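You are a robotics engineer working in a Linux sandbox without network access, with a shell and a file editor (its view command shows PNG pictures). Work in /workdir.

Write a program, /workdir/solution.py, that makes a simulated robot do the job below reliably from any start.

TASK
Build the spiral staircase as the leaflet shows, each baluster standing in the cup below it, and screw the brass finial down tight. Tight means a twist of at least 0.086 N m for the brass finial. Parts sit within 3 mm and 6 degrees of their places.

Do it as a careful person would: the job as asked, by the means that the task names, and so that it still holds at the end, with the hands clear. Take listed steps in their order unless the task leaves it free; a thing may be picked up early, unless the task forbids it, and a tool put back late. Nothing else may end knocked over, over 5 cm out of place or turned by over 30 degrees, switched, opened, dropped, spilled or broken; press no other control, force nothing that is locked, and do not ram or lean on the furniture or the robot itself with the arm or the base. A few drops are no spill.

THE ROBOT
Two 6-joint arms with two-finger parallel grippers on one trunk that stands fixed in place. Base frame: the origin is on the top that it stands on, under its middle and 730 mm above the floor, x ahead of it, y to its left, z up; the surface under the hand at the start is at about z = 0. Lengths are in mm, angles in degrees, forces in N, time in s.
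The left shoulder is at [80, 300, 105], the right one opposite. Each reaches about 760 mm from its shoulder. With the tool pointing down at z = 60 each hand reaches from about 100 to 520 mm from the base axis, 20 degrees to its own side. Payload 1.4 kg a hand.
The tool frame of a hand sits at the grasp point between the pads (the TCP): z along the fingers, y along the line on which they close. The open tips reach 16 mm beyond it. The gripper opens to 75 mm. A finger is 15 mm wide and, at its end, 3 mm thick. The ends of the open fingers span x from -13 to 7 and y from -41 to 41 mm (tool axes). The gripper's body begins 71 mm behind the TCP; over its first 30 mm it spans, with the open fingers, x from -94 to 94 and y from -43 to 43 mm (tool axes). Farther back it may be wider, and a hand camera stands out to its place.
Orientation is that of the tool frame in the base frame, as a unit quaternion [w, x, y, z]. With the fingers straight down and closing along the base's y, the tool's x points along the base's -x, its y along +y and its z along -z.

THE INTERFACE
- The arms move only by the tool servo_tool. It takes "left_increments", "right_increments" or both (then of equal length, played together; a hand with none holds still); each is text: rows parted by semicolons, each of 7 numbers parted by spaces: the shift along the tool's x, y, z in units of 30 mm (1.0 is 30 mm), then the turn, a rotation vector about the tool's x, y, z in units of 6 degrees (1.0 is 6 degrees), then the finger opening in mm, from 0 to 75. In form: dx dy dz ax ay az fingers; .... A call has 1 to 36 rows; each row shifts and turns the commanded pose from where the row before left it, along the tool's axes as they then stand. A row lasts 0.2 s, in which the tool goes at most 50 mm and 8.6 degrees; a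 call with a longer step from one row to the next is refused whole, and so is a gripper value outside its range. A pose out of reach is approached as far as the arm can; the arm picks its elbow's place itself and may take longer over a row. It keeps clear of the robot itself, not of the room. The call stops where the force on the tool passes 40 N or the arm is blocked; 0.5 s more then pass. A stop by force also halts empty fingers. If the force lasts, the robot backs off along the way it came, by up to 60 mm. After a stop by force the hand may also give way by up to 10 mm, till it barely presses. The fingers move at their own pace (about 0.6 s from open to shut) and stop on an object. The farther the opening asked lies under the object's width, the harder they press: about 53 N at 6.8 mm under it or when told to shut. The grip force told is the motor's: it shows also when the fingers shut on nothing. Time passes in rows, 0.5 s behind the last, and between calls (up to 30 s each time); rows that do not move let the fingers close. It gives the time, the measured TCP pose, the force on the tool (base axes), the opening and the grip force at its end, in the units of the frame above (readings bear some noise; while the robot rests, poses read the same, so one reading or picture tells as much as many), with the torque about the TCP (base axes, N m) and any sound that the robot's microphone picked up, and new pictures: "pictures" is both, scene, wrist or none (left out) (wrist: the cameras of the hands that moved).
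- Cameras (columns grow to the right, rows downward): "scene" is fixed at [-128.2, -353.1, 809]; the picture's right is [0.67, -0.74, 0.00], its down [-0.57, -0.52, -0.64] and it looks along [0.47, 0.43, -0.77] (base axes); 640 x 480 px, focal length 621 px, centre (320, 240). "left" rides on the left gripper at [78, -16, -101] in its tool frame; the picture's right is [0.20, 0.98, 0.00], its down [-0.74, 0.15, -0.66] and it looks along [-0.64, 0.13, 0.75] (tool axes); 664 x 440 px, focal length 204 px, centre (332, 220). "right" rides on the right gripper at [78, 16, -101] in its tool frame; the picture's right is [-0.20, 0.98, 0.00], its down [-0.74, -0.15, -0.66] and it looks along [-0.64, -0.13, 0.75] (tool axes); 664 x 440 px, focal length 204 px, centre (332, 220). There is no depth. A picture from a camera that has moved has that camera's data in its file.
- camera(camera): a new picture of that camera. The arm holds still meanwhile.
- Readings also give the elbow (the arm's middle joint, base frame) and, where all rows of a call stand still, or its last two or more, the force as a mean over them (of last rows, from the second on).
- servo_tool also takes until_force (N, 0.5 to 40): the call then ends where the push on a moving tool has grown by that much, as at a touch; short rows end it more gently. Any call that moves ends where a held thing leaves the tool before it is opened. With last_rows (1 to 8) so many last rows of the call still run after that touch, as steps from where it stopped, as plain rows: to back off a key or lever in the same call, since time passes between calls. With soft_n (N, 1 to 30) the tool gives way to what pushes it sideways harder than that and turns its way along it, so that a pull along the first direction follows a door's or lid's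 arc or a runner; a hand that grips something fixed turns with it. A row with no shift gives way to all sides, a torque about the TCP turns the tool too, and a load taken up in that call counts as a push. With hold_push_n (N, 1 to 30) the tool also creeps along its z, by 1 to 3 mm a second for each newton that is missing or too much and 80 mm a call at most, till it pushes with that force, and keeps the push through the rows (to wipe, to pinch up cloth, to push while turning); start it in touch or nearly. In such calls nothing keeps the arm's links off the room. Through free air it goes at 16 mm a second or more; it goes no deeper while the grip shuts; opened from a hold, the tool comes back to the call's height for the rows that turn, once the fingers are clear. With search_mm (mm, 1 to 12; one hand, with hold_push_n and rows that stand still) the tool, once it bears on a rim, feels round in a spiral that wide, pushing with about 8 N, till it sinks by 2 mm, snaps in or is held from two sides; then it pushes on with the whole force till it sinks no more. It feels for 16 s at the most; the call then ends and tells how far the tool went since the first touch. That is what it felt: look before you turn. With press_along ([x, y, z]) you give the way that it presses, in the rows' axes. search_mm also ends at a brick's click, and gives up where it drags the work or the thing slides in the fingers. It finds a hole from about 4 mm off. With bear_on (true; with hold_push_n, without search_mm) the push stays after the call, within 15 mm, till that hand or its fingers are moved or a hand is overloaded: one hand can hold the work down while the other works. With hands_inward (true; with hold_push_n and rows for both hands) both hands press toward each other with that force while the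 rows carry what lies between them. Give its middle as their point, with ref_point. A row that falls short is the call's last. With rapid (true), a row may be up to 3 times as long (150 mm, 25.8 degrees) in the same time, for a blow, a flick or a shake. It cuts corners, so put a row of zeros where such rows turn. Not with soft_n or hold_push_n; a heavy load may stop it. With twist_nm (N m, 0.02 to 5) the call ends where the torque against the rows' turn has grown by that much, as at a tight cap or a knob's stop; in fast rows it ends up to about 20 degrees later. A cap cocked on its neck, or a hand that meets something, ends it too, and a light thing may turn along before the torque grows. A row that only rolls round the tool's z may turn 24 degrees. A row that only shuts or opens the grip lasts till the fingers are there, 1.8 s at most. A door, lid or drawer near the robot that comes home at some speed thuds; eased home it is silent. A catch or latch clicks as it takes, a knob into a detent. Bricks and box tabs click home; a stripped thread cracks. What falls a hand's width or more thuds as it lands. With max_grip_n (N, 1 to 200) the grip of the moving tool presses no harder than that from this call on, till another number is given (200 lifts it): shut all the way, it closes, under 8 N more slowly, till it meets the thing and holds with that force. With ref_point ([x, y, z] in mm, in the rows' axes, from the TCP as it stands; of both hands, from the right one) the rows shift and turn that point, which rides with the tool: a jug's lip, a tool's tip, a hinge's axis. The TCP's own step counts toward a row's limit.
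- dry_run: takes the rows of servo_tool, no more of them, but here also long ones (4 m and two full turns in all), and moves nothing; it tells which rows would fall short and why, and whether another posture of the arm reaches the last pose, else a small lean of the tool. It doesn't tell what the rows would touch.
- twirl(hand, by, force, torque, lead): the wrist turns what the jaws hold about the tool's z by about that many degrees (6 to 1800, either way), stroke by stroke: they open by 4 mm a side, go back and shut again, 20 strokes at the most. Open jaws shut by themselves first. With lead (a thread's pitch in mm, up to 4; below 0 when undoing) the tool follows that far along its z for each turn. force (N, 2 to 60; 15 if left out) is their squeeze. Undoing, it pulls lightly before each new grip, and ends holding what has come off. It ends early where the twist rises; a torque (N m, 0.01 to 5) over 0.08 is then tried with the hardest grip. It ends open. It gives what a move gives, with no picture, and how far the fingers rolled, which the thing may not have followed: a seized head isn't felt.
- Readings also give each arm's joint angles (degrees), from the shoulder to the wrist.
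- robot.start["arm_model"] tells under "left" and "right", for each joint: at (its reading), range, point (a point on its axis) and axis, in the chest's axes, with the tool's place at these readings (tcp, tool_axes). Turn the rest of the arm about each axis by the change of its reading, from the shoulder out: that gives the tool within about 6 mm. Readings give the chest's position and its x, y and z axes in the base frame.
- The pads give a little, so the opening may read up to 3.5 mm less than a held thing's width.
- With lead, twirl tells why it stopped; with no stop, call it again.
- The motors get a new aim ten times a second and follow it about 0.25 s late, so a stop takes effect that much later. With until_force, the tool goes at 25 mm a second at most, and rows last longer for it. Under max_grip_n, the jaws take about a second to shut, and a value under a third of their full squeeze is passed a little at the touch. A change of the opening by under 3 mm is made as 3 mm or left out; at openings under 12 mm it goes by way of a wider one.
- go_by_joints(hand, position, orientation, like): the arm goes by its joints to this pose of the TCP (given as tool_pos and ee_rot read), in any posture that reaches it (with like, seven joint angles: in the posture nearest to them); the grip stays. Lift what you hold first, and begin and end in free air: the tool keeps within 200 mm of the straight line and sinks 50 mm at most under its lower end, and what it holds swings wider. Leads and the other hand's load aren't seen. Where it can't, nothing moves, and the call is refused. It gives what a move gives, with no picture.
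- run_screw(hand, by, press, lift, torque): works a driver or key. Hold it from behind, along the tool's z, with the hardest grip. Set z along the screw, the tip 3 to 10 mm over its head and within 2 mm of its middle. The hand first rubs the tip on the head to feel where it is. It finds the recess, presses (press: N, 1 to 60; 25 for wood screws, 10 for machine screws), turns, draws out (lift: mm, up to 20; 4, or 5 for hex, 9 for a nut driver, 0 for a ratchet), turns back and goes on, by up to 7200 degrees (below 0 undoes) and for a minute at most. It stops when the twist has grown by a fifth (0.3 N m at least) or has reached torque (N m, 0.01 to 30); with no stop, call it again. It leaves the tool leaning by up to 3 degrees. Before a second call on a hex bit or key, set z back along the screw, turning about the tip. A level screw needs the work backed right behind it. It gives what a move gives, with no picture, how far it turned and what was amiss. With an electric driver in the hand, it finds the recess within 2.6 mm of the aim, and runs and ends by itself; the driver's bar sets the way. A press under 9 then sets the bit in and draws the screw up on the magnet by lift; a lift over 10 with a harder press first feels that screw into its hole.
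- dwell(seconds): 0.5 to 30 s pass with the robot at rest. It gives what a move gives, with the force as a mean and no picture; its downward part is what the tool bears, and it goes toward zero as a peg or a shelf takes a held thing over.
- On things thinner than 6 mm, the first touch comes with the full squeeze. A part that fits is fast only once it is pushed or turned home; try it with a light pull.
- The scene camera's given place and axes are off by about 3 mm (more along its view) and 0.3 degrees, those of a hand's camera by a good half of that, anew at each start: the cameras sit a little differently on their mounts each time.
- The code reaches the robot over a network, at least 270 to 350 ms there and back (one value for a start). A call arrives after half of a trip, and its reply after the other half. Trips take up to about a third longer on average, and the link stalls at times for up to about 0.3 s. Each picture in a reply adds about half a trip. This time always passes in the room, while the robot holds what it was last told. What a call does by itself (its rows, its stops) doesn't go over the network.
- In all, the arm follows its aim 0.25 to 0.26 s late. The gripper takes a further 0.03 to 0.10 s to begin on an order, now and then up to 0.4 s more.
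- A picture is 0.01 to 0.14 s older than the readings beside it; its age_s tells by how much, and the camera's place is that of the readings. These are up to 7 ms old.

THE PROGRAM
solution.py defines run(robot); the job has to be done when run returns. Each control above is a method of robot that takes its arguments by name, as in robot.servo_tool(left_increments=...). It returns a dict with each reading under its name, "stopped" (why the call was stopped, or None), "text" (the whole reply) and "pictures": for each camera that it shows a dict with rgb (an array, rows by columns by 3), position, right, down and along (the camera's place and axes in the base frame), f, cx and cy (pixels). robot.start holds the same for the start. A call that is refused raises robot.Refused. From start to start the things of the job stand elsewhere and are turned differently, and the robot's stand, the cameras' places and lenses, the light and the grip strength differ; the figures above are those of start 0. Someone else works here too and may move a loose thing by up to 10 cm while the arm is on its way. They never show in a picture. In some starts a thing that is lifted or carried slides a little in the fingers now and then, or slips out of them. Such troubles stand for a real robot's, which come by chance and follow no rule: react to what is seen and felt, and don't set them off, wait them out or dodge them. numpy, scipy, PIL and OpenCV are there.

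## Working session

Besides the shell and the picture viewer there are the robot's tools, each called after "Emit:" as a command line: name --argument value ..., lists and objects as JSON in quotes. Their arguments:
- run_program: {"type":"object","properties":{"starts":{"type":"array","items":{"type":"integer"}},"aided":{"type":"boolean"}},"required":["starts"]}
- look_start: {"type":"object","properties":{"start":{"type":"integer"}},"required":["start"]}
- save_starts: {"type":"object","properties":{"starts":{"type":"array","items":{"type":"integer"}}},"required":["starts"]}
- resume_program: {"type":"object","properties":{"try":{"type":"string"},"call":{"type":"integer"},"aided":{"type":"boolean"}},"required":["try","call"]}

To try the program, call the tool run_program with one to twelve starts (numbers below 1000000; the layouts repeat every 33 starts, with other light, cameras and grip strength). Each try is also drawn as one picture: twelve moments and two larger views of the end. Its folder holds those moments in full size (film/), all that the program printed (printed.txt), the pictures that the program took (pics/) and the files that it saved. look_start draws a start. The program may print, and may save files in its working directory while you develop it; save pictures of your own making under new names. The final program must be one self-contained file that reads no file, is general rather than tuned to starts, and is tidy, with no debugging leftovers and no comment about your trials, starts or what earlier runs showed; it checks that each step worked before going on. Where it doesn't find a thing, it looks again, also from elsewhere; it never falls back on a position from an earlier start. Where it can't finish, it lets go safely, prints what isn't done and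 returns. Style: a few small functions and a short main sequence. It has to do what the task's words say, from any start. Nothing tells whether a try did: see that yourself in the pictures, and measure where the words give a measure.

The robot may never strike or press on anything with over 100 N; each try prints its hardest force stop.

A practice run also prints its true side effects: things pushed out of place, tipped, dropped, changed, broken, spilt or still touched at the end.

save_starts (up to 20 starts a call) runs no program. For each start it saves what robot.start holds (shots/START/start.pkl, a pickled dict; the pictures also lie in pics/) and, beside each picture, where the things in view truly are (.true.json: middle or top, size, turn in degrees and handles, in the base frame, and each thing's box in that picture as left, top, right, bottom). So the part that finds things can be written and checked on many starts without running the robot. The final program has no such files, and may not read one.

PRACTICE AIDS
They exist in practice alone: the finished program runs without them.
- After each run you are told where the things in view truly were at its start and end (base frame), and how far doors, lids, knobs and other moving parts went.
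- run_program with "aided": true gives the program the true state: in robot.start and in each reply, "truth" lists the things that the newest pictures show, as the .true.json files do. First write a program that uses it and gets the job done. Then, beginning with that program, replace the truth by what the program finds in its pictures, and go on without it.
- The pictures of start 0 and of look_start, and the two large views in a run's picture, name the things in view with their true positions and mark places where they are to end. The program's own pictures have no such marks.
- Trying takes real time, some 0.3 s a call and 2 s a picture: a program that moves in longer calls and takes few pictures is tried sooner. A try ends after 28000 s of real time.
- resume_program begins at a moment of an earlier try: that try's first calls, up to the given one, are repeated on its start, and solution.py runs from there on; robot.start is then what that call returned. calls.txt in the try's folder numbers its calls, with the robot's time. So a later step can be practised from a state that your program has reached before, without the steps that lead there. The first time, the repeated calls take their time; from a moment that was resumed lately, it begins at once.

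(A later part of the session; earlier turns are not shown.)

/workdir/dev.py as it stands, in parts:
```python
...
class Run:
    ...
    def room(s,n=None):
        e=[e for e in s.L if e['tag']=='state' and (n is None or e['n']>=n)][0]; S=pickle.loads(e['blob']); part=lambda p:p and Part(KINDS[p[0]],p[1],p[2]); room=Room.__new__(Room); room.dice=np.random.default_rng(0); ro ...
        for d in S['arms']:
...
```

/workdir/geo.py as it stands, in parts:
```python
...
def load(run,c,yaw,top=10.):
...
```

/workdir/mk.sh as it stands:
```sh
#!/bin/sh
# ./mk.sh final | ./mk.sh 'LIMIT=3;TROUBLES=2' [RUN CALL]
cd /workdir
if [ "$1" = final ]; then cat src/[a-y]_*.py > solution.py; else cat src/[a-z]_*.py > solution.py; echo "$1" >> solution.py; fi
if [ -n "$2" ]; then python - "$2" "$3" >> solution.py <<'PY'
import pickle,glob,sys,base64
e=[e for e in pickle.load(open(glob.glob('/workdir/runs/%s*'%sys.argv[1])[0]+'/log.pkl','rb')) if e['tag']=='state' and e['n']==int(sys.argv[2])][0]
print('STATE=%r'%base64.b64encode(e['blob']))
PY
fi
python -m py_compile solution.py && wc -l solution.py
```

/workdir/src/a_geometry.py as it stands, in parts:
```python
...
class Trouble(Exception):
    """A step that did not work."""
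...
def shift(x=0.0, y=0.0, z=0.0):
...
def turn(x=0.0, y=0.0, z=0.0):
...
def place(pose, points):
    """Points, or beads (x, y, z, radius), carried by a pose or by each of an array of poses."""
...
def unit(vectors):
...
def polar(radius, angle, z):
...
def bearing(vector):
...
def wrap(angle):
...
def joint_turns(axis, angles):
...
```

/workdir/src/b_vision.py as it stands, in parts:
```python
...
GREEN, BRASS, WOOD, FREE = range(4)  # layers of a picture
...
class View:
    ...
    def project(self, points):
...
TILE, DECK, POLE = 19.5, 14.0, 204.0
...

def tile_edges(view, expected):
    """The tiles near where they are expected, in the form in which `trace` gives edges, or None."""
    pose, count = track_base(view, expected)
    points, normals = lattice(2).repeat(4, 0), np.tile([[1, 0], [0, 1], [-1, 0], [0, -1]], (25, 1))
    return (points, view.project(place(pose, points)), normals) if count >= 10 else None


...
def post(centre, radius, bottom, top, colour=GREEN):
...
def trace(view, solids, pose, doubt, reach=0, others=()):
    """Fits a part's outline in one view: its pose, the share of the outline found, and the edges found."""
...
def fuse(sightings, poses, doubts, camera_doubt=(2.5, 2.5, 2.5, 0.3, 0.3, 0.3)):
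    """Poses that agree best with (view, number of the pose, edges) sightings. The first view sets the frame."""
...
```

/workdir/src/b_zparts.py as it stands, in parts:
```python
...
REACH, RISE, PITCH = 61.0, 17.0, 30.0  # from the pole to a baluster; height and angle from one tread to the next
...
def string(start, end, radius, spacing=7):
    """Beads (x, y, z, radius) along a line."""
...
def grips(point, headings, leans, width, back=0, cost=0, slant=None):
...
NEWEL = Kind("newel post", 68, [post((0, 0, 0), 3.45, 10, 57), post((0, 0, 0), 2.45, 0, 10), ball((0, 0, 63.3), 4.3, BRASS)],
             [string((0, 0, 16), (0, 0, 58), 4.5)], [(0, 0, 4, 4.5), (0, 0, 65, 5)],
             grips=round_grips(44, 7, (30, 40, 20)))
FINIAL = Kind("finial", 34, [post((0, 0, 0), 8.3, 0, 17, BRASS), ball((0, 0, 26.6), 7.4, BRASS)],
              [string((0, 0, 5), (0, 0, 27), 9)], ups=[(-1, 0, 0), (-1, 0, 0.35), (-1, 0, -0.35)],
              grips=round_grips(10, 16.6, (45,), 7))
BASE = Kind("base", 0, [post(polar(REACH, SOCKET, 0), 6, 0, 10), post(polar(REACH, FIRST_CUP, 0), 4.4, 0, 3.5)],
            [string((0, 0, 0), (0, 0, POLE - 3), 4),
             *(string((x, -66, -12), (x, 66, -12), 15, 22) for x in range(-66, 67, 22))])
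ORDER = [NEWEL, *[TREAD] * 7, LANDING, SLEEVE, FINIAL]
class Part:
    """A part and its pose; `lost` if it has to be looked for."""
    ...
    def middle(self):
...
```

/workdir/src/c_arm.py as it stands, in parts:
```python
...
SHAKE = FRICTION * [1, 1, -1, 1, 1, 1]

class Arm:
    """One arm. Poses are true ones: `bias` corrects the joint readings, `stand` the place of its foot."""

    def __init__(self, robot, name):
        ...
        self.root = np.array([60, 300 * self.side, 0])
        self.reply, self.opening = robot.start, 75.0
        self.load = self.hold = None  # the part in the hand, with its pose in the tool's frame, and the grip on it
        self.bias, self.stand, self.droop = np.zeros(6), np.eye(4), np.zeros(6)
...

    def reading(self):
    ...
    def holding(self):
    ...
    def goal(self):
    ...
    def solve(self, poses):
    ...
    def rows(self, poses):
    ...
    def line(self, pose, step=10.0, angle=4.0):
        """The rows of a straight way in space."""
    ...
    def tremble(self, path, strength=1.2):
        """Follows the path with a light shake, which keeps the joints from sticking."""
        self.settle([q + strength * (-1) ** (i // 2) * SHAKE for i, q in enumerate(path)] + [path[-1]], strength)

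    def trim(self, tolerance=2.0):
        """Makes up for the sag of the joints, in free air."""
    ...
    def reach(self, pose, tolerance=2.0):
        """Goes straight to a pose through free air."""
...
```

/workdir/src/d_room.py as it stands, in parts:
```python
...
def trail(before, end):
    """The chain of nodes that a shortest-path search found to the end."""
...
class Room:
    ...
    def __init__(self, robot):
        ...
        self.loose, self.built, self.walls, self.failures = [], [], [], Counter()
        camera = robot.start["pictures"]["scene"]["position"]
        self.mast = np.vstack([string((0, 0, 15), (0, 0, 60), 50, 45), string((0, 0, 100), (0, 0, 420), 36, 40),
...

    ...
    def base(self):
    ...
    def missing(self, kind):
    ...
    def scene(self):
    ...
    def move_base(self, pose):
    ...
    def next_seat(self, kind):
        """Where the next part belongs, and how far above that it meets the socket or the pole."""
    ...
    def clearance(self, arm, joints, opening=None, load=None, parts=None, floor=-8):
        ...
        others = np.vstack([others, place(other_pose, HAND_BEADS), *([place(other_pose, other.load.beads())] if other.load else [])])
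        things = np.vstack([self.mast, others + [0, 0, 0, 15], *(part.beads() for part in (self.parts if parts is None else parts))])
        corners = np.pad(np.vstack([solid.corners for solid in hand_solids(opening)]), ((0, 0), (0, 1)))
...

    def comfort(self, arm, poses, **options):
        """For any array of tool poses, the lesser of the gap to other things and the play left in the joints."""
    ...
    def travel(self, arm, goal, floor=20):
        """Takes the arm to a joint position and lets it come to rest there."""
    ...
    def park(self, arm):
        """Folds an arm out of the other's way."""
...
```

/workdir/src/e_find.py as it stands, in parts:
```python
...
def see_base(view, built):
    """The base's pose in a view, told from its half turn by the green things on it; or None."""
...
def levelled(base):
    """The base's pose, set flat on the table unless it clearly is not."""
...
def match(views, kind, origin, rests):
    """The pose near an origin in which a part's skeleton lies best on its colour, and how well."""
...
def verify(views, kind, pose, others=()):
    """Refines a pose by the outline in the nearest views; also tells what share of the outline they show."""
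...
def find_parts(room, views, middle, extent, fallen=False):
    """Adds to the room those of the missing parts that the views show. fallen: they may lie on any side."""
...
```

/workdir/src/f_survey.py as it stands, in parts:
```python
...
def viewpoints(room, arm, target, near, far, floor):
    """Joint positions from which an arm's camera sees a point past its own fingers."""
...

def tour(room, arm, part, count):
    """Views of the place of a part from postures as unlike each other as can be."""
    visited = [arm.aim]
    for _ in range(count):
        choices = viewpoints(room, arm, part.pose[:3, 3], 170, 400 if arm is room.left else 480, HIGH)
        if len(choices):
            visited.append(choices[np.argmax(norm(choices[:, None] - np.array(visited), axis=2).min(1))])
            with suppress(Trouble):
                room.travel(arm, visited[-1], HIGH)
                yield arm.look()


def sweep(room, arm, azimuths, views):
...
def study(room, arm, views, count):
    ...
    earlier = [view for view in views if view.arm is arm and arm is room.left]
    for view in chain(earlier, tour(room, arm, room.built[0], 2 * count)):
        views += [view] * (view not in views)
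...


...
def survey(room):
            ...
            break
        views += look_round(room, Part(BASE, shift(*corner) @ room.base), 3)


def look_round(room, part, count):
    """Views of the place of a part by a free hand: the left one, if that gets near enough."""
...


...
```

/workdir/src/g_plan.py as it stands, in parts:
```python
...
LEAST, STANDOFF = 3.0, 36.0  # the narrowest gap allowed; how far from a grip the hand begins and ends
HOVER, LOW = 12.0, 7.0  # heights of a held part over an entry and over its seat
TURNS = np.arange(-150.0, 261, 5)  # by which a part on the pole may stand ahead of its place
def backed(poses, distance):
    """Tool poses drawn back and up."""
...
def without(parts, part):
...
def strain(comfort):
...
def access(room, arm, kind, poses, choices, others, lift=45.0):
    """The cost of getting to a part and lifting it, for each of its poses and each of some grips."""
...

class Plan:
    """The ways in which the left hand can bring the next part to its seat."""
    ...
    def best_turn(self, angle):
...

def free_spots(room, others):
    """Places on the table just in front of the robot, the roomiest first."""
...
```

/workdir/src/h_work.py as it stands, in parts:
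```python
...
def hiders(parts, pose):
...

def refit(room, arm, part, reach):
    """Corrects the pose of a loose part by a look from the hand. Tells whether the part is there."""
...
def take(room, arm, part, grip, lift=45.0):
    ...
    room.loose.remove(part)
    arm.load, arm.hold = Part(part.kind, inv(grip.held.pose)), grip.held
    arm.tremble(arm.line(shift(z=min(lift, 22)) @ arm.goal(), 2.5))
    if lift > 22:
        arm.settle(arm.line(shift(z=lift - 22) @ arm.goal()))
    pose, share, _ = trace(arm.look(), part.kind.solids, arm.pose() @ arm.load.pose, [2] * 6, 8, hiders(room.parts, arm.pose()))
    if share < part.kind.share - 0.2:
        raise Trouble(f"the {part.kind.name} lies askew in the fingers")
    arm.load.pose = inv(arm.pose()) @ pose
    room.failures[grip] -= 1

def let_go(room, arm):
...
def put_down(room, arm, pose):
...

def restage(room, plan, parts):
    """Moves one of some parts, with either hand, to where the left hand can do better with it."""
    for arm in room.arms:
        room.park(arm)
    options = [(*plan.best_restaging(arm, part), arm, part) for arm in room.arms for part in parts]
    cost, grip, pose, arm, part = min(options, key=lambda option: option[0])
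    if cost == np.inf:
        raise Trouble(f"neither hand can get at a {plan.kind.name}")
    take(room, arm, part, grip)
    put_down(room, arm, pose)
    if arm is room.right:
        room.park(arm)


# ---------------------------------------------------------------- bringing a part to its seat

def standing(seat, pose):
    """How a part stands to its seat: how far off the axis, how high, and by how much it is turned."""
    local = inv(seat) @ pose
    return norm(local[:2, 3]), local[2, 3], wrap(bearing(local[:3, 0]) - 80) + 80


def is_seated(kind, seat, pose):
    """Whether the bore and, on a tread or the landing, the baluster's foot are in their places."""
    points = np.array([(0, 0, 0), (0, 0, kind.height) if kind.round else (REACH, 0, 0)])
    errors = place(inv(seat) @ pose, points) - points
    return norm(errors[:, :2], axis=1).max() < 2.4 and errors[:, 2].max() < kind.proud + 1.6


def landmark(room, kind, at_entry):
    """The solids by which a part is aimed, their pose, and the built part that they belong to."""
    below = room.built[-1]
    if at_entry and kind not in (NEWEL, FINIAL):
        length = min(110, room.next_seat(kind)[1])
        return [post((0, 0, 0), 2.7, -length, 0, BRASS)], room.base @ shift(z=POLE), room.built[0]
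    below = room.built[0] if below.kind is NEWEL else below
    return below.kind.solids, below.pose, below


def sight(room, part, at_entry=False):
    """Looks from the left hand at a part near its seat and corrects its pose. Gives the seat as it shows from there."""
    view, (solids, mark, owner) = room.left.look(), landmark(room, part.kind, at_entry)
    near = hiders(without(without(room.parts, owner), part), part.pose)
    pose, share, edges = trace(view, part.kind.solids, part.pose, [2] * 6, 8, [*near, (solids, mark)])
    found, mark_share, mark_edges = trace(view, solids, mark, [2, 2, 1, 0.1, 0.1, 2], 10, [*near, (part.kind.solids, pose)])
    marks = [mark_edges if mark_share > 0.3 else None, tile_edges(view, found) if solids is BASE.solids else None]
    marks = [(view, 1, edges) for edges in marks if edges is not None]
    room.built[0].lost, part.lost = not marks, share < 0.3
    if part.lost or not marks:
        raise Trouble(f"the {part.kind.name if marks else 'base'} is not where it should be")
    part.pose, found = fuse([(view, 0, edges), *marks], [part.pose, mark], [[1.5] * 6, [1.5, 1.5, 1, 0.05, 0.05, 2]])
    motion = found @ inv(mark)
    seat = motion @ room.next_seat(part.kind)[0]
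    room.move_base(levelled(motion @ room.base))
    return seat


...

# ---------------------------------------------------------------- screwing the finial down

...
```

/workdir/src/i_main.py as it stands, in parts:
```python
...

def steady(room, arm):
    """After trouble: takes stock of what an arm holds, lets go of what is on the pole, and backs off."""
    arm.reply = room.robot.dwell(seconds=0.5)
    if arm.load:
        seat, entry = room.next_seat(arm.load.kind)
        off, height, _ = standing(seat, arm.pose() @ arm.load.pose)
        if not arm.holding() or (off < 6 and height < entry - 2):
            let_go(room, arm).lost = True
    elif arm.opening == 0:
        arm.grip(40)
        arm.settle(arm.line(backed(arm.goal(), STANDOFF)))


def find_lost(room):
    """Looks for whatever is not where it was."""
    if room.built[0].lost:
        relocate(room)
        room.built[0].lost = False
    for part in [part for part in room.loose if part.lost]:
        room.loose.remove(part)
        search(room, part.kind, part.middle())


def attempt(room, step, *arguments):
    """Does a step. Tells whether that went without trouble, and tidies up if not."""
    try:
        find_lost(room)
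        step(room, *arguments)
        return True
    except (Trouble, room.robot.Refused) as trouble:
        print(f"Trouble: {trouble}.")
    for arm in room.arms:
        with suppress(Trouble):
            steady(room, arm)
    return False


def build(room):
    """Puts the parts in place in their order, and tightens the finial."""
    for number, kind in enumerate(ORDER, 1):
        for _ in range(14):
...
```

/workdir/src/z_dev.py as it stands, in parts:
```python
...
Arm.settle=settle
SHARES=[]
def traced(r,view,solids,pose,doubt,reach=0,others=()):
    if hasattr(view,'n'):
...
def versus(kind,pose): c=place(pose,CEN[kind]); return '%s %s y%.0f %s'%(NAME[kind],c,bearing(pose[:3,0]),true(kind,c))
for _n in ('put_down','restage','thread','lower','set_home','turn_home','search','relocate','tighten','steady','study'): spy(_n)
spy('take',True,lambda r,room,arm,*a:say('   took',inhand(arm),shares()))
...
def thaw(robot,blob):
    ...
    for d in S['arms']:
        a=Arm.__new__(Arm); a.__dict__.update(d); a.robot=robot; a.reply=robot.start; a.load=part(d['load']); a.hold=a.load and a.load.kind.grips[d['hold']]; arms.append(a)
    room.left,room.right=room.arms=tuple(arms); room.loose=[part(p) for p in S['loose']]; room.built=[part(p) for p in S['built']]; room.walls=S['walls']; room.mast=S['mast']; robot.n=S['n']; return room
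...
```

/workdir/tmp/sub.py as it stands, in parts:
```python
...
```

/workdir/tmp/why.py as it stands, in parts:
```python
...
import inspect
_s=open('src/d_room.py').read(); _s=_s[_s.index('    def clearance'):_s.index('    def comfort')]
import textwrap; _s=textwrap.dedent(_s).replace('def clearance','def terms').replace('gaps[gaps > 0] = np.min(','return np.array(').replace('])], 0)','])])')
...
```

View /workdir/tmp/a.png

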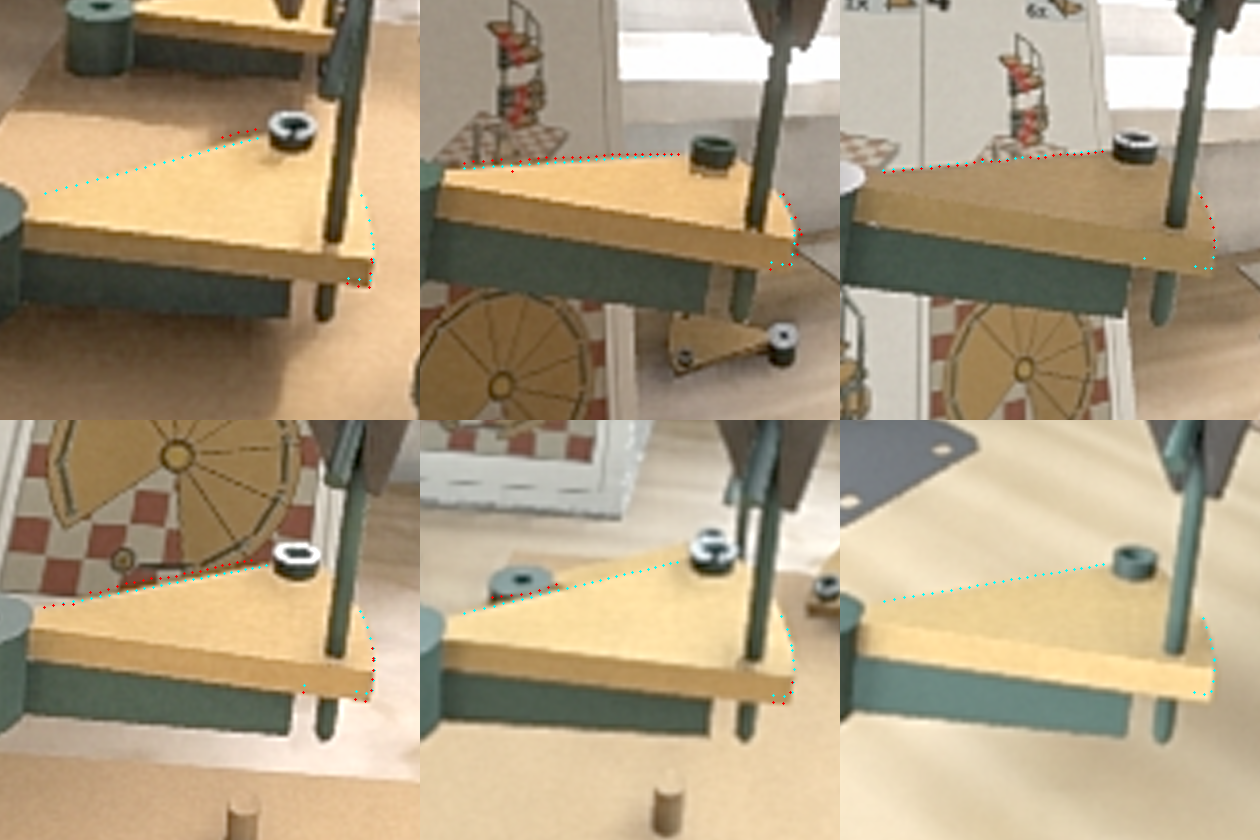

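```bash
cd /workdir; mkdir -p bak; cp -r src bak/src_027; rm -f .gitignore; python - <<'E'
import sys; sys.path.insert(0,'tmp')
from sub import sub
def cut(f,a,b):
    s=open('src/'+f).read(); return s[s.index(a):s.index(b)] if b else s[s.index(a):]
# ---------------- planner
sub('g_plan.py',cut('g_plan.py','class Plan:','def free_spots'),'''def standing(seat, pose):
    """How a part stands to its seat: how far off the axis, how high, and by how much it is turned."""
    local = inv(seat) @ pose
    return norm(local[:2, 3]), local[2, 3], wrap(bearing(local[:3, 0]) - 80) + 80


class Plan:
    """The ways in which the left hand can bring the next part to its seat."""

    def __init__(self, room, kind, others):
        self.room, self.kind, self.others, self.grids = room, kind, others, {}
        self.seat, self.entry = room.next_seat(kind)
        self.grips = [grip for grip in kind.grips if grip.held is grip]
        self.release = access(room, room.left, kind, self.seat @ joint_turns(2, TURNS), self.grips, others, LOW)
        self.remaining = np.where(kind.round | (TURNS == 0), 0, np.inf)  # the cost of seating a part that rests at a turn
        for here in np.flatnonzero((TURNS >= 10) & (TURNS <= 200) & (not kind.round)):
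            way = np.arange(here, np.argmin(abs(TURNS)) - 1, -1)
            self.remaining[here] = (np.maximum.accumulate(self.release[way]) + self.remaining[way, None]).min() + 30

    def threaded(self, pose):
        """Whether a part in this pose is on the pole or in its socket."""
        off, height, _ = standing(self.seat, pose)
        return off < 5.5 and height < self.entry - 2 and pose[2, 2] > 0.98

    def grid(self, grip):
        """The (height, turn) steps through which a grip can carry the part, and the strain of each."""
        heights = np.linspace(LOW, self.entry + HOVER, int(self.entry / 12) + 2)
        steps = np.stack(np.meshgrid(heights, TURNS, indexing="ij"), -1).reshape(-1, 2)
        if not self.kind.round:  # low down, the rail has to stay ahead of the baluster before it
            steps = steps[(abs(steps[:, 1] - 103) < 100) | (steps[:, 0] > 62) | (steps == [LOW, 0]).all(1)]
        poses = self.seat @ joint_turns(2, steps[:, 1])
        poses[:, :3, 3] += steps[:, :1] * self.seat[:3, 2]
        strains = strain(self.room.comfort(self.room.left, poses @ grip.pose, opening=grip.opening - 10, parts=self.others))
        return steps[strains < np.inf], strains[strains < np.inf]

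    def way_down(self, grip, pose=None):
        """The cost and the steps of the best way to just over the seat: from a pose on the pole, or from over the entry."""
        endings = self.release[:, self.grips.index(grip)] + self.remaining
        if endings.min() == np.inf:
            return np.inf, None
        steps, strains = self.grids[grip] = self.grids.get(grip) or self.grid(grip)
        first = steps[:, 0] > self.entry + HOVER - 1
        if pose is not None:
            _, height, angle = standing(self.seat, pose)
            first = (abs(steps - [max(height, LOW), 0 if height < 20 and -25 < angle < 0 else angle]) < [7, 3]).all(1)
            endings = np.where((TURNS > max(angle - 10, 0)) & (height < 20 and not self.kind.round), np.inf, endings)
        if not first.any():
            return np.inf, None
        apart = abs(steps[:, None] - steps) / [12, 5]
        lengths = (apart < 1.4).all(2) * (norm(apart, axis=2) * (1 + strains) / 10 + (first * strains)[:, None])
        lengths, before, _ = dijkstra(lengths, indices=np.flatnonzero(first), return_predecessors=True, min_only=True)
        costs = np.where(steps[:, 0] == LOW, lengths + endings[np.searchsorted(TURNS, steps[:, 1])], np.inf)
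        return costs.min(), steps[trail(before, costs.argmin())]

    @lru_cache(maxsize=200)
    def placing(self, grip):
        return self.way_down(grip)[0]

    def taking(self, poses, others, dead_end=np.inf):
        """The cost of the whole step for each pose of a loose part and each of its grips."""
        costs = access(self.room, self.room.left, self.kind, poses, self.kind.grips, others)
        return costs + [min(self.placing(grip.held), dead_end) if column.min() < np.inf else 0
                        for grip, column in zip(self.kind.grips, costs.T)]

    def retaking(self, pose):
        """The same for a part that is on the pole already."""
        costs = access(self.room, self.room.left, self.kind, [pose], self.kind.grips, self.others, LOW)
        return costs + [self.way_down(grip.held, pose @ grip.pose @ inv(grip.held.pose))[0]
                        if cost < np.inf and grip.cost == grip.held.cost else np.inf for grip, cost in zip(self.kind.grips, costs[0])]

    def best_pick(self, parts):
        """The loose part to take next and the grip for it, or None."""
        costs = np.vstack([self.retaking(part.pose) if self.threaded(part.pose)
                           else self.taking([part.pose], without(self.others, part)) for part in parts])
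        part, grip = np.unravel_index(costs.argmin(), costs.shape)
        return (parts[part], self.kind.grips[grip]) if costs.min() < np.inf else None

    def best_restaging(self, arm, part):
        """The cost, grip and new resting pose of the best way for an arm to put a part within the left hand's means."""
        others = without(self.others, part)
        costs = access(self.room, arm, self.kind, [part.pose], self.kind.grips, others)[0]
        best = np.argsort(costs)[:min(12, (costs < np.inf).sum())]
        return self.best_place(arm, [self.kind.grips[i] for i in best], costs[best], others)

    def best_place(self, arm, choices, first_costs, others):
        kind, best = self.kind, (np.inf, None, None)
        rest = shift(*-place(kind.rests[1], kind.skeleton[:, :3]).mean(0)[:2]) @ kind.rests[1]
        for tried, spot in enumerate(free_spots(self.room, others) if choices else ()):
            poses = shift(*spot) @ joint_turns(2, np.arange(0, 360, 20)) @ rest
            costs = access(self.room, arm, kind, poses, [grip.held for grip in choices], others) + first_costs
            poses, costs = poses[costs.min(1) < np.inf], costs[costs.min(1) < np.inf]
            if len(poses):
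                costs += self.taking(poses, others, dead_end=300).min(1, initial=1000)[:, None]
                pose, grip = np.unravel_index(costs.argmin(), costs.shape)
                best = min(best, (costs.min(), choices[grip], poses[pose]), key=lambda option: option[0])
            if best[0] < min(first_costs) + 15 * tried:
                break
        return best


''')
# ---------------- work
sub('h_work.py',cut('h_work.py','def restage(','# ---------------------------------------------------------------- screwing'),'''def restage(room, plan, parts):
    """Moves one of some parts, with either hand, to where the left hand can do better with it."""
    for arm in room.arms:
        room.park(arm)
    options = [(*plan.best_restaging(arm, part), arm, part) for arm in room.arms for part in parts]
    cost, grip, pose, arm, part = min(options, key=lambda option: option[0])
    if cost > 999:
        raise Trouble(f"neither hand can get at a {plan.kind.name}")
    take(room, arm, part, grip)
    put_down(room, arm, pose)


def set_aside(room, arm):
    """Lays the held part on a free place of the table."""
    _, _, pose = Plan(room, arm.load.kind, room.parts).best_place(arm, [arm.hold], [0], room.parts)
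    if pose is None:
        raise Trouble(f"there is no place for the {arm.load.kind.name}")
    put_down(room, arm, pose)


# ---------------------------------------------------------------- bringing a part to its seat

def is_seated(kind, seat, pose):
    """Whether the bore and, on a tread or the landing, the baluster's foot are in their places."""
    points = np.array([(0, 0, 0), (0, 0, kind.height) if kind.round else (REACH, 0, 0)])
    errors = place(inv(seat) @ pose, points) - points
    if kind.round:
        return norm(errors[:, :2], axis=1).max() < 3.5 and -2.5 < errors[0, 2] < kind.proud + 2.5
    return norm(errors[:, :2], axis=1).max() < 2.4 and (errors[:, 2] < [2.5, 1.3]).all()


def across(view, prior, pose):
    """The pose, put as far from the camera as the prior: one view does not tell how far off a round thing is."""
    ray = unit(prior[:3, 3] - view.eye)
    return shift(*ray * (ray @ (prior - pose)[:3, 3])) @ pose


def sight(room, part, at_entry=False):
    """Looks from the left hand at a part near its seat and corrects its pose. Gives the seat as it shows from there."""
    view, (seat, entry), base = room.left.look(), room.next_seat(part.kind), room.built[0]
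    below = base if at_entry or len(room.built) < 3 else room.built[-1]
    solids = [post((0, 0, 0), 2.8, -min(110, entry), 0, BRASS)] if at_entry else below.kind.solids
    mark = base.pose @ shift(z=POLE) if at_entry else below.pose
    near = hiders(without(without(room.parts, below), part), part.pose)
    pose, share, edges = trace(view, part.kind.solids, part.pose, [2] * 6, 8, [*near, (solids, mark)])
    found, mark_share, mark_edges = trace(view, solids, mark, [2, 2, 1, 0.1, 0.1, 2], 10, [*near, (part.kind.solids, pose)])
    tiles = None if at_entry else tile_edges(view, found @ inv(mark) @ base.pose, found)
    marks = [(view, 1, edges) for edges in (mark_edges if mark_share > 0.3 else None, tiles) if edges is not None]
    base.lost, part.lost = not marks and (at_entry or part.kind is NEWEL), share < 0.3
    if base.lost or part.lost:
        raise Trouble(f"the {'base' if base.lost else part.kind.name} is not where it should be")
    pose, found = fuse([(view, 0, edges), *marks], [part.pose, mark], [[1.5] * 6, [1.5, 1.5, 1, 0.05, 0.05, 2]])
    part.pose = across(view, part.pose, pose) if part.kind.round else pose
    if at_entry:
        return shift(*(across(view, mark, found) - mark)[:3, 3]) @ seat
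    room.move_base(levelled(found @ inv(mark) @ base.pose))
    return found @ inv(mark) @ seat


def sight_load(room, at_entry=False):
    """Looks how the held part lies in the left hand. Gives its seat, and how it stands to that."""
    left = room.left
    part = Part(left.load.kind, left.pose() @ left.load.pose)
    seat = sight(room, part, at_entry)
    left.load.pose = inv(left.pose()) @ part.pose
    return seat, standing(seat, part.pose)


def over(arm, seat, height, angle):
    """The tool pose that holds the load at some height and turn over its seat."""
    return seat @ shift(z=height) @ turn(z=angle) @ inv(arm.load.pose)


def touch_down(room, angle):
    """Stands the newel post on the tiles beside its socket. Level with them, its tip shows how far off it is."""
    left, (seat, _) = room.left, sight_load(room)
    spots = np.array([seat @ turn(z=angle) @ shift(*polar(17, side * a, 0)) @ turn(z=-angle) for side in (1, -1) for a in (60, 90, 120)])
    spots = spots[abs((inv(room.base) @ spots)[:, :2, 3]).max(1) < 68]
    spot = max(spots, key=lambda spot: room.comfort(left, over(left, spot, 0, angle)))
    left.settle(left.line(over(left, spot, 22, angle)))
    left.tremble(left.line(over(left, spot, -7, angle), 2))
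    seat, (_, height, _) = sight_load(room)
    ray = (left.load.pose - left.mount)[:3, 3]
    left.load.pose = shift(*ray * height / -((inv(seat) @ left.pose())[2, :3] @ ray)) @ left.load.pose
    left.settle(left.line(over(left, spot, 22, angle)))


def thread(room, plan, angle):
    """Sets the held part over the pole's tip or into its socket, trying nearer and farther if it does not go on."""
    left, depth, on_pole = room.left, max(plan.entry - 11, plan.kind.proud - 3), plan.kind is not NEWEL
    room.travel(left, left.solve(over(left, plan.seat, plan.entry + HOVER, angle)))
    left.trim()
    if not on_pole:
        touch_down(room, angle)
        left.reach(over(left, room.next_seat(NEWEL)[0], plan.entry + HOVER, angle))
    away = unit((plan.seat - left.pose() @ left.mount)[:3, 3] * [1, 1, 0])
    for farther in (0, 2, -2, 4, -4, 0):
        for look in range(3):
            seat = shift(*farther * away) @ sight_load(room, on_pole)[0]
            if look and standing(seat, left.pose() @ left.load.pose)[0] < 1:
                break
            left.reach(over(left, seat, plan.entry + 5, angle), 1.2)
        left.tremble(left.line(over(left, seat, depth, angle), 1))
        seat, (off, height, _) = sight_load(room, on_pole)
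        if off < 6 and height < depth + 5:
            return depth
        left.reach(shift(z=plan.entry + 8 - depth) @ left.goal())
    room.built[0].lost = True
    raise Trouble(f"the {plan.kind.name} does not go on")


def lower(room, seat, way):
    """Carries the held part along the pole through (height, turn) steps, easing it back wherever it binds."""
    left, done, binds = room.left, 0, 0
    offset = (inv(seat) @ left.pose() @ left.load.pose)[:2, 3] / way[0, 0]
    steps = [step for start, end in zip(way, way[1:])
             for step in np.linspace(start, end, int(max(abs(end - start) / [4, 3])) + 2)[1:]]

    def poses(stretch):
        return [over(left, seat @ shift(*offset * height), height, angle) for height, angle in stretch]

    while done < len(steps):
        left.follow(shaken(left.rows(poses(steps[done:done + 4]))))
        if (left.pose() - left.goal())[2, 3] < 7:
            done += 4
            continue
        done, binds = max(done - 4, 0), binds + 1
        left.tremble(left.line(poses([steps[done]])[0], 4))
        if binds > 3:
            raise Trouble(f"the {left.load.kind.name} sticks on the pole")
        with suppress(Trouble):
            sight_load(room)
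        left.settle(left.line(poses([steps[done]])[0]))
    left.settle()


def set_home(room, angle):
    """Sets the held part down from just over its seat. A turn of zero is its place."""
    left, kind, turned = room.left, room.left.load.kind, angle
    for attempt in range(4):
        for _ in range(3):
            seat, (_, _, now) = sight_load(room)
            if kind.round or abs(now - angle) < (4 if angle else 0.9):
                break
            turned += np.clip(angle - now, -6, 6)
            left.settle(left.line(over(left, seat, LOW, turned)))
        left.tremble(left.line(over(left, seat, -2.5 - attempt, turned), 1))
        seat, _ = sight_load(room)
        if kind.round or angle or is_seated(kind, seat, left.pose() @ left.load.pose):
            break
        left.tremble(left.line(over(left, seat, LOW, turned), 2))


def release(room):
    """Lets go of the part at its seat, and counts it as built if it has stayed in place."""
    part = let_go(room, room.left)
    accept(room, part, sight(room, part))


def accept(room, part, seat):
    if is_seated(part.kind, seat, part.pose):
        room.loose.remove(part)
        room.built.append(Part(part.kind, room.next_seat(part.kind)[0]))


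def install(room, plan):
    """Brings the held part from anywhere down to its seat, or as near to it as this grip allows."""
    left = room.left
    pose = left.pose() @ left.load.pose
    cost, way = plan.way_down(left.hold, pose if plan.threaded(pose) else None)
    if plan.threaded(pose):
        way = np.vstack([standing(plan.seat, pose)[1:], *([way] if cost < np.inf else [])])
    elif cost == np.inf or left.mishaps > 1:
        return set_aside(room, left)
    else:
        way = np.minimum(way, [thread(room, plan, way[0, 1]), np.inf])
    if plan.kind not in (NEWEL, FINIAL):
        lower(room, room.next_seat(plan.kind)[0], np.vstack([way, (LOW, way[-1, 1])]))
    if plan.kind not in (NEWEL, FINIAL) or plan.threaded(pose):
        set_home(room, way[-1, 1])
    release(room)


def advance(room, kind):
    """Takes the next step toward having a part of this kind in its place. One that lies on the base comes first."""
    if room.right.load:
        set_aside(room, room.right)
    room.park(room.right)
    parts = [part for part in room.loose if part.kind is kind]
    begun = [part for part in parts if abs(place(inv(room.base), part.middle())[:2]).max() < 75][:1]
    plan = Plan(room, kind, [part for part in room.parts if part not in begun])
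    if room.left.load:
        install(room, plan)
    elif not parts:
        search(room, kind, room.base[:3, 3])
    elif pick := plan.best_pick(begun or parts):
        take(room, room.left, *pick, LOW if plan.threaded(pick[0].pose) else 45)
    elif begun and plan.threaded(begun[0].pose):
        raise Trouble(f"the {kind.name} on the pole is out of reach")
    else:
        restage(room, plan, begun or parts)


''')
sub('h_work.py',"arm.load, arm.hold = Part(part.kind, inv(grip.held.pose)), grip.held\n","arm.load, arm.hold, arm.mishaps = Part(part.kind, inv(grip.held.pose)), grip.held, 0\n")
sub('h_work.py',"    arm.load.pose = inv(arm.pose()) @ pose\n    room.failures","    arm.load.pose = inv(arm.pose()) @ (across(view, expected, pose) if part.kind.round else pose)\n    room.failures")
sub('h_work.py',"    pose, share, _ = trace(arm.look(), part.kind.solids, arm.pose() @ arm.load.pose, [2] * 6, 8, hiders(room.parts, arm.pose()))",
"    view, expected = arm.look(), arm.pose() @ arm.load.pose\n    pose, share, _ = trace(view, part.kind.solids, expected, [2] * 6, 8, hiders(room.parts, expected))")
a=cut('h_work.py','def across(','def sight(')
sub('h_work.py',a,''); sub('h_work.py','def refit(',a+'def refit(')
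sub('b_vision.py','''def tile_edges(view, expected):
    """The tiles near where they are expected, in the form in which `trace` gives edges, or None."""''','''def tile_edges(view, expected, frame):
    """The tiles near where they are expected, as `trace` gives the edges of a part whose pose is frame; or None."""''')
sub('b_vision.py',"return (points, view.project(place(pose, points)), normals) if","return (place(inv(frame) @ expected, points), view.project(place(pose, points)), normals) if")
sub('c_arm.py','''        self.settle([q + strength * (-1) ** (i // 2) * SHAKE for i, q in enumerate(path)] + [path[-1]], strength)''','''        self.settle(shaken(path, strength), strength)''')
sub('c_arm.py','''        """Follows the path with a light shake, which keeps the joints from sticking."""
''','')
sub('c_arm.py','''class Arm:''','''def shaken(path, strength=1.2):
    """A path with a light shake, which keeps the joints from sticking."""
    return [*(joints + strength * (-1) ** (i // 2) * SHAKE for i, joints in enumerate(path)), path[-1]]


class Arm:''')
sub('c_arm.py',"        self.reply, self.opening = robot.start, 75.0\n","        self.reply, self.opening, self.mishaps = robot.start, 75.0, 0\n")
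# ---------------- searching and recovery
sub('f_survey.py',cut('f_survey.py','def look_round(',None),'''def look_round(room, target, count):
    """Views of a place by either hand: the left one, if that gets near enough."""
    views = []
    for arm in room.arms:
        if len(views) < count and (arm is room.right or norm(target - arm.root) < 600):
            if not arm.load:
                arm.grip(20)
            views += tour(room, arm, lambda: target, count)
            room.park(arm)
    return views


def find_on_pole(room, views, kind):
    """Adds a part to the room if the views show it anywhere on the pole, or in its socket."""
    seat, entry = room.next_seat(kind)
    pose, _ = max((match(views, kind, place(seat, (0, 0, height)), kind.rests[:1]) for height in np.arange(0, entry, 5)),
                  key=lambda guess: guess[1])
    pose, share = verify(views, kind, pose, [(part.kind.solids, part.pose) for part in room.built[-4:]])
    if share > kind.share:
        room.loose.append(Part(kind, pose))


def search(room, kind, last):
    """Looks for a missing part: on the pole, round where it last was, then all over the table."""
    for extent, corner in ((180, None), (450, (-200, 0)), (450, (0, -250)), (450, (0, 220)), (450, (220, -250))):
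        target = np.array([*last[:2], 0]) if corner is None else room.base[:3, 3] + [*corner, 0]
        room.shunned = place(room.base, string((0, 0, 20), (0, 0, POLE + 20), 66, 30))
        views = look_round(room, target, 5)
        if views and kind is ORDER[len(room.built) - 1]:
            find_on_pole(room, views, kind)
        for fallen in (False, True) if views else ():
            find_parts(room, views, target, extent, fallen)
        if not room.missing(kind):
            return
    raise Trouble(f"a {kind.name} is nowhere to be seen")


def relocate(room):
    """Finds the base anew."""
    for attempt in range(3):
        room.shunned = place(room.base, string((0, 0, 20), (0, 0, POLE), 90, 30))
        for view in [*look_round(room, room.base[:3, 3], 2), room.scene()]:
            seen = see_base(view, room.built)
            if seen is not None and (view.hand or attempt):
                return room.move_base(levelled(seen))
    raise Trouble("the base is nowhere to be seen")


''')
sub('f_survey.py','''def tour(room, arm, part, count):
    """Views of the place of a part from''','''def tour(room, arm, target, count):
    """Views of the place that target() tells, from''')
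sub('f_survey.py',"viewpoints(room, arm, part.pose[:3, 3], 170","viewpoints(room, arm, target(), 170")
sub('f_survey.py',"tour(room, arm, room.built[0], 2 * count)","tour(room, arm, lambda: room.base[:3, 3], 2 * count)")
sub('f_survey.py',"look_round(room, Part(BASE, shift(*corner) @ room.base), 3)","look_round(room, room.base[:3, 3] + [*corner, 0], 3)")
sub('d_room.py',"        camera = robot.start","        self.shunned = ()  # beads round the space in which something may be that has not been found\n        camera = robot.start")
sub('d_room.py',"things = np.vstack([self.mast, others","things = np.vstack([self.mast, *self.shunned, others")
sub('i_main.py',cut('i_main.py','def steady(','def build('),'''def steady(room, arm):
    """After trouble: takes stock of what an arm holds, lets go of what is on the pole, and backs off."""
    arm.reply, arm.mishaps = room.robot.dwell(seconds=0.5), arm.mishaps + 1
    if arm.load:
        seat, entry = room.next_seat(arm.load.kind)
        off, height, _ = standing(seat, arm.pose() @ arm.load.pose)
        if not arm.holding() or (off < 6 and height < entry - 2):
            arm.aim = arm.reading()
            part = let_go(room, arm)
            part.lost = not refit(room, arm, part, 12)
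    elif arm.opening == 0:
        arm.grip(40)
        arm.settle(arm.line(backed(arm.goal(), STANDOFF)))


def find_lost(room):
    """Looks for whatever is not where it was."""
    if room.built[0].lost:
        relocate(room)
        room.built[0].lost = False
    for part in [part for part in room.loose if part.lost]:
        room.loose.remove(part)
        search(room, part.kind, part.middle())


def attempt(room, step, *arguments):
    """Does a step. Tells whether that went without trouble, and tidies up if not."""
    try:
        find_lost(room)
        room.shunned = ()
        step(room, *arguments)
        return True
    except (Trouble, room.robot.Refused) as trouble:
        print(f"Trouble: {trouble}.")
    for arm in room.arms:
        with suppress(Trouble):
            steady(room, arm)
    return False


''')
sub('i_main.py','''        with suppress(Trouble):
            room.park(arm)
''','''        with suppress(Trouble):
            if arm.load:
                set_aside(room, arm)
            room.park(arm)
''')
sub('z_dev.py',"'set_home','turn_home',","'set_home','set_aside','touch_down',")
sub('z_dev.py',"room.failures=Counter(); arms=[]","room.failures=Counter(); room.shunned=(); arms=[]")
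sub('z_dev.py',"a=Arm.__new__(Arm); a.__dict__.update(d); a.robot","a=Arm.__new__(Arm); a.mishaps=0; a.__dict__.update(d); a.robot")
sub('z_dev.py',"SHARES=[]\n","""_follow=Arm.follow; LAGS=[]
def follow(arm,path,**k):
    _follow(arm,path,**k)
    if len(path)<=5 and len(path)>1: LAGS.append('%.0f'%(arm.pose()-arm.goal())[2,3])
Arm.follow=follow
spy('lower',False,lambda r,room,seat,way:(say('   lags',*LAGS,'way',way[[0,-1]].round().tolist()),LAGS.clear()))
SHARES=[]
""")
sub('/workdir/dev.py',"room.failures=Counter(); arms=[]","room.failures=Counter(); room.shunned=(); arms=[]")
E
cat tmp/plan.py | cut -c1-250; cat tmp/fake.py | wc -l; ./mk.sh 'LIMIT=99;TROUBLES=5'
```

```text
exec(open('dev.py').read())
CEN={'stair tread':(TREAD,(29.5,6.4,36.5)),'stair landing':(LANDING,(29.5,21,36.5)),'pole sleeve':(SLEEVE,(0,0,28)),'newel post':(NEWEL,(0,0,34)),'brass finial':(FINIAL,(0,0,17))}
def alltruth(s):
    T={}
    for f in glob.glob(f'shots/{s}/pics/*.true.json'):
        for t in json.load(open(f))['things']: T[t['name'],tuple(t['centre'])]=t
    return list(T.values())
def true_room(s):
    class R: start=pickle.load(open(f'shots/{s}/start.pkl','rb'))
    room=Room(R); T=alltruth(s); b=[t for t in T if t['name']=='tiled stair base'][0]
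    room.built=[Part(BASE,shift(*b['centre'][:2],DECK)@turn(z=b['yaw']))]
    sl=[t for t in T if 'sleeve' in t['name'] or 'newel' in t['name']]
    x0,y0=(sl[0]['centre'][0],sl[0]['centre'][1]+50*('newel' in sl[0]['name'])) if sl else (242,{6:120,25:320}[s])
    for t in T:
        if t['name'] in CEN:
            k,c=CEN[t['name']]
            if k.round: P=turn(z=t['yaw'] if k is not FINIAL else (s*97)%360)@turn(y=t['tilt'])
            else:
                r=rotation(k.rests[1]); P=turn(*unit(r)*t['tilt']); P=turn(z=t['yaw']-bearing(P[:3,0]))@P
            room.loose.append(Part(k,shift(*t['centre'])@P@shift(*-np.array(c))))
    e=y0-322; room.walls=[[(0,-1,0,y0+345)],[(-1,0,.2,x0+283),(0,-1,0,y0-140),(0,0,1,-275)],[(0,1,0,-(e-15)),(0,0,1,-88),(-1,0,0,x0+160)],[(-1,0,.2,x0+283),(0,1,0,-(e-25))],[(0,1,0,-e),(0,0,1,-20),(-1,0,0,x0-30)],[(0,1,0,-(e-150)),(0,0,1,-155),(-1,0,
    for a in room.arms: a.aim=a.solve(tool(a.root+polar(180,20*a.side*(a.side<0),250),20*a.side*(a.side<0),35))
    return room
def gname(g): return '~'*(g.held is not g)+gname0(g.held)
def gname0(g): return '%s%.0f/%.0f'%('h' if g.width==17.7 else 'b' if g.cost else '',bearing(-g.pose[:3,0]) if abs(g.pose[2,2])>.99 else bearing(g.pose[:3,1])-90,np.degrees(np.arctan2(-g.pose[2,0],-g.pose[2,2])))
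if __name__=='__main__' and len(sys.argv)>1:
  for s in map(int,sys.argv[1:]):
    room=true_room(s); t0=time.time(); out=[]
    for kind in (NEWEL,*[TREAD]*7,LANDING,SLEEVE,FINIAL):
        parts=[p for p in room.loose if p.kind is kind]; note=''; pick=0
        for i in range(3*bool(parts)):
            plan=Plan(room,kind,room.parts); pick=plan.best_pick(parts)
            if pick: break
            (c,g,pose),arm,part=min([(plan.best_restaging(a,p),a,p) for a in room.arms for p in parts],key=lambda o:o[0][0])
            if not g: break
            note+=' S%s(%s)'%(arm.name[0],gname(g)); part.pose=pose
        if pick:
            part,g=pick; room.loose.remove(part); c,way=plan.way_down(g.held); d=0 if kind.round else way[-1,1]; note+=' %s d%d c%d'%(gname(g),d,c)
            while d: _,g,d=plan.best_turn(d); note+='>%s d%d'%(gname(g),d)
        elif pick is None: note+=' FAIL %s'%[p.middle()[:2].round() for p in parts]; room.loose.remove(parts[0])
        else: note+=' -'
        room.built.append(Part(kind,room.next_seat(kind)[0])); out.append(kind.name[:2]+note)
    print(s,round(time.time()-t0),'|'.join(out),flush=True)
19
1829 solution.py
```

```bash
cd /workdir; python - <<'E'
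import sys; sys.path.insert(0,'tmp')
from sub import sub
sub('h_work.py',"[:2, 3] / way[0, 0]","[:2, 3] / max(way[0, 0], LOW)")
sub('/workdir/tmp/plan.py',"            while d: _,g,d=plan.best_turn(d); note+='>%s d%d'%(gname(g),d)\n","""            for _ in range(4):
                if d:
                    part.pose=plan.seat@turn(z=d); plan=Plan(room,kind,room.parts); pk=plan.best_pick([part])
                    if not pk: note+='>FAIL'; break
                    g=pk[1]; d=plan.way_down(g,part.pose)[1][-1,1]; note+='>%s d%d'%(gname(g),d)
""")
E
export OMP_NUM_THREADS=1 OPENBLAS_NUM_THREADS=1; ./mk.sh 'LIMIT=99;TROUBLES=5'; (python tmp/plan.py 25 & python tmp/plan.py 4; wait) 2>&1 | cut -c1-600; python tmp/fake.py 0 2>&1 | tail -3 | cut -c1-200
```

```text
1829 solution.py
25 31 ne 0/20 d0 c1|tr -102/35 d0 c3|tr -102/35 d0 c3|tr 78/40 d45 c41>-102/5 d0|tr 78/40 d20 c48>b-155/50 d0|tr 78/50 d0 c2|tr ~78/40 d0 c1|tr Sl(h-150/-20) 78/40 d0 c0|la 90/50 d0 c0|sl -|fi b0/90 d0 c25
4 64 ne 0/40 d0 c0|tr 78/35 d0 c4|tr 78/50 d0 c3|tr 78/50 d0 c3|tr 78/50 d0 c2|tr 78/50 d0 c2|tr -102/35 d105 c55>-102/40 d95>-102/40 d85>-102/40 d75>-102/40 d65|tr Sl(h-150/-0) -102/35 d75 c45>b-80/50 d0|la -63/40 d0 c0|sl 0/50 d0 c16|fi Sl(~b-180/-90) Sl(b0/90) Sl(b0/90) FAIL [array([130.,  80.])]
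  38     0 study  left .. 10
 102     0 Not done: the left camera does not make out the base.
```

```bash
cd /workdir; export OMP_NUM_THREADS=1 OPENBLAS_NUM_THREADS=1; python - <<'E'
import sys; sys.path.insert(0,'tmp')
from sub import sub
sub('g_plan.py',"            self.remaining[here] = (np.maximum.accumulate(self.release[way]) + self.remaining[way, None]).min() + 30",
"            costs = self.release[here] + np.maximum.accumulate(self.release[way]) + self.remaining[way, None]\n            self.remaining[here] = costs.min() + 35")
E
./mk.sh 'LIMIT=99;TROUBLES=5'; cat > tmp/fin.py <<'E'
import sys; A=sys.argv[1:]; sys.argv=sys.argv[:1]
exec(open('tmp/plan.py').read())
for s in map(int,A):
    room=true_room(s); room.loose=[p for p in room.loose if p.kind is FINIAL]
    for kind in ORDER[:-1]: room.built.append(Part(kind,room.next_seat(kind)[0]))
    plan=Plan(room,FINIAL,room.built); c=[(gname(g),plan.placing(g)) for g in plan.grips]
    room.built.append(Part(FINIAL,room.next_seat(FINIAL)[0]))
    try: n=len(orbit(room))
    except Trouble: n=0
    print(s,room.base[:2,3].round(),round(bearing(room.base[:3,0])),'orbit',n,' '.join('%s:%.0f'%x for x in c if x[1]<np.inf),[p.pose[:2,3].round() for p in room.loose],flush=True)
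E
python tmp/fin.py $(seq 0 32) 2>&1 | cut -c1-200
```

```text
1830 solution.py
0 [373. 125.] -83 orbit 20 0/45:23 b0/60:28 b0/75:26 b0/90:26 b-180/-75:31 b-180/-60:30 b-180/-45:31 [array([225., 227.])]
1 [376. 416.] 90 orbit 20 0/45:23 b0/60:28 b0/75:26 b0/90:26 b-180/-75:35 b-180/-60:30 b-180/-45:31 [array([238., 611.])]
2 [359. 420.] -83 orbit 18 0/45:23 b0/60:28 b0/75:26 b0/90:26 b0/105:26 b-180/-75:31 b-180/-60:30 b-180/-45:31 [array([219., 585.])]
3 [386. 533.] -70 orbit 20 0/45:23 b0/60:28 b0/75:26 b0/90:26 b0/105:26 b-180/-75:31 b-180/-60:30 b-180/-45:31 [array([145., 470.])]
4 [354. 216.] -97 orbit 18  [array([467., 147.])]
5 [400. 507.] -88 orbit 20 0/45:23 b0/60:28 b0/75:26 b0/90:26 b0/105:26 b-180/-75:31 b-180/-60:30 b-180/-45:31 [array([143., 656.])]
6 [366. 136.] -89 orbit 20 0/45:23 b0/60:28 b0/75:26 b0/90:26 b0/105:26 b-180/-75:31 b-180/-60:30 b-180/-45:31 [array([284., -23.])]
7 [396. 115.] -91 orbit 20  [array([309., 289.])]
8 [390. 130.] -77 orbit 20 0/45:23 b0/60:28 b0/75:26 b0/90:26 b-180/-75:31 b-180/-60:30 b-180/-45:31 [array([257., 299.])]
9 [376. 112.] -98 orbit 20 0/45:23 b0/60:28 b0/75:26 b0/90:26 b0/105:26 b-180/-75:31 b-180/-60:30 b-180/-45:31 [array([176., -26.])]
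10 [413. 134.] -88 orbit 20 0/45:23 b0/60:28 b0/75:26 b0/90:26 b0/105:26 b-180/-75:31 b-180/-60:30 b-180/-45:31 [array([130.,  17.])]
11 [398. 123.] -69 orbit 20 0/45:23 b0/60:28 b0/75:26 b0/90:26 b-180/-75:31 b-180/-60:30 b-180/-45:31 [array([292., 261.])]
12 [407. 122.] -175 orbit 20  [array([136., -46.])]
13 [379. 104.] -93 orbit 20  [array([153., 111.])]
14 [389. 121.] -90 orbit 20 0/45:23 b0/60:28 b0/75:26 b0/90:26 b0/105:26 b-180/-75:31 b-180/-60:30 b-180/-45:31 [array([186.,  -2.])]
15 [412. 124.] -93 orbit 20  [array([276., 221.])]
16 [393. 116.] -82 orbit 20 0/45:23 b0/60:28 b0/75:26 b0/90:26 b-180/-75:31 b-180/-60:30 b-180/-45:31 [array([201., 202.])]
17 [366. 165.] -89 orbit 20 0/45:23 b0/60:28 b0/75:26 b0/90:26 b0/105:26 b-180/-75:31 b-180/-60:30 b-180/-45:31 [array([164., 198.])]
18 [402. 122.] -3 orbit 20 0/45:23 b0/60:28 b0/75:26 b-180/-45:33 [array([285.,  73.])]
19 [408. 125.] -81 orbit 20 0/45:23 b0/60:28 b0/75:26 b0/90:26 b0/105:29 b-180/-75:31 b-180/-60:30 b-180/-45:31 [array([225.,  16.])]
20 [389. 128.] -93 orbit 20  [array([178., 249.])]
21 [393. 122.] -103 orbit 20 0/45:23 b0/60:28 b0/75:26 b0/90:26 b0/105:26 b-180/-75:31 b-180/-60:30 b-180/-45:31 [array([177., 203.])]
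22 [360. 107.] -84 orbit 20 0/45:23 b0/60:28 b0/75:26 b0/90:26 b-180/-75:31 b-180/-60:30 b-180/-45:31 [array([152.,  17.])]
23 [405. 135.] 173 orbit 20 0/45:23 b0/60:28 b0/75:26 b0/90:26 b0/105:26 b-180/-75:31 b-180/-60:30 b-180/-45:31 [array([160., 151.])]
24 [354. 100.] -89 orbit 20 0/45:23 b0/60:28 b0/75:26 b0/90:26 b-180/-75:31 b-180/-60:30 b-180/-45:31 [array([158., 158.])]
25 [357. 325.] 180 orbit 18 0/45:23 b0/60:28 b0/75:26 b0/90:26 b0/105:27 b-180/-75:31 b-180/-60:30 b-180/-45:31 [array([341.,  93.])]
26 [304. 113.] -167 orbit 9 0/45:23 b0/60:28 b0/75:26 b0/90:26 b0/105:26 b-180/-75:31 b-180/-60:30 b-180/-45:31 [array([204., 363.])]
27 [360. 329.] -83 orbit 18 0/45:23 b0/60:28 b0/75:26 b0/90:26 b0/105:26 b-180/-75:31 b-180/-60:30 b-180/-45:31 [array([137., 199.])]
28 [418. 139.] 86 orbit 20 0/45:23 b0/60:28 b0/75:26 b0/90:26 b0/105:26 b-180/-75:31 b-180/-60:30 b-180/-45:31 [array([297., 229.])]
29 [376. 129.] -89 orbit 20 0/45:23 b0/60:28 b0/75:26 b0/90:26 b0/105:26 b-180/-75:31 b-180/-60:30 b-180/-45:31 [array([332., -41.])]
30 [348. 243.] -87 orbit 18 0/45:23 b0/60:28 b0/75:26 b0/90:26 b-180/-75:31 b-180/-60:30 b-180/-45:31 [array([169., 282.])]
31 [392. 116.] -101 orbit 20 0/45:23 b0/60:28 b0/75:26 b0/90:26 b0/105:26 b-180/-75:31 b-180/-60:30 b-180/-45:31 [array([355., -91.])]
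32 [398. 315.] -94 orbit 20 0/45:23 b0/60:28 b0/75:26 b0/90:26 b0/105:26 b-180/-75:31 b-180/-60:30 b-180/-45:31 [array([372., 472.])]
```

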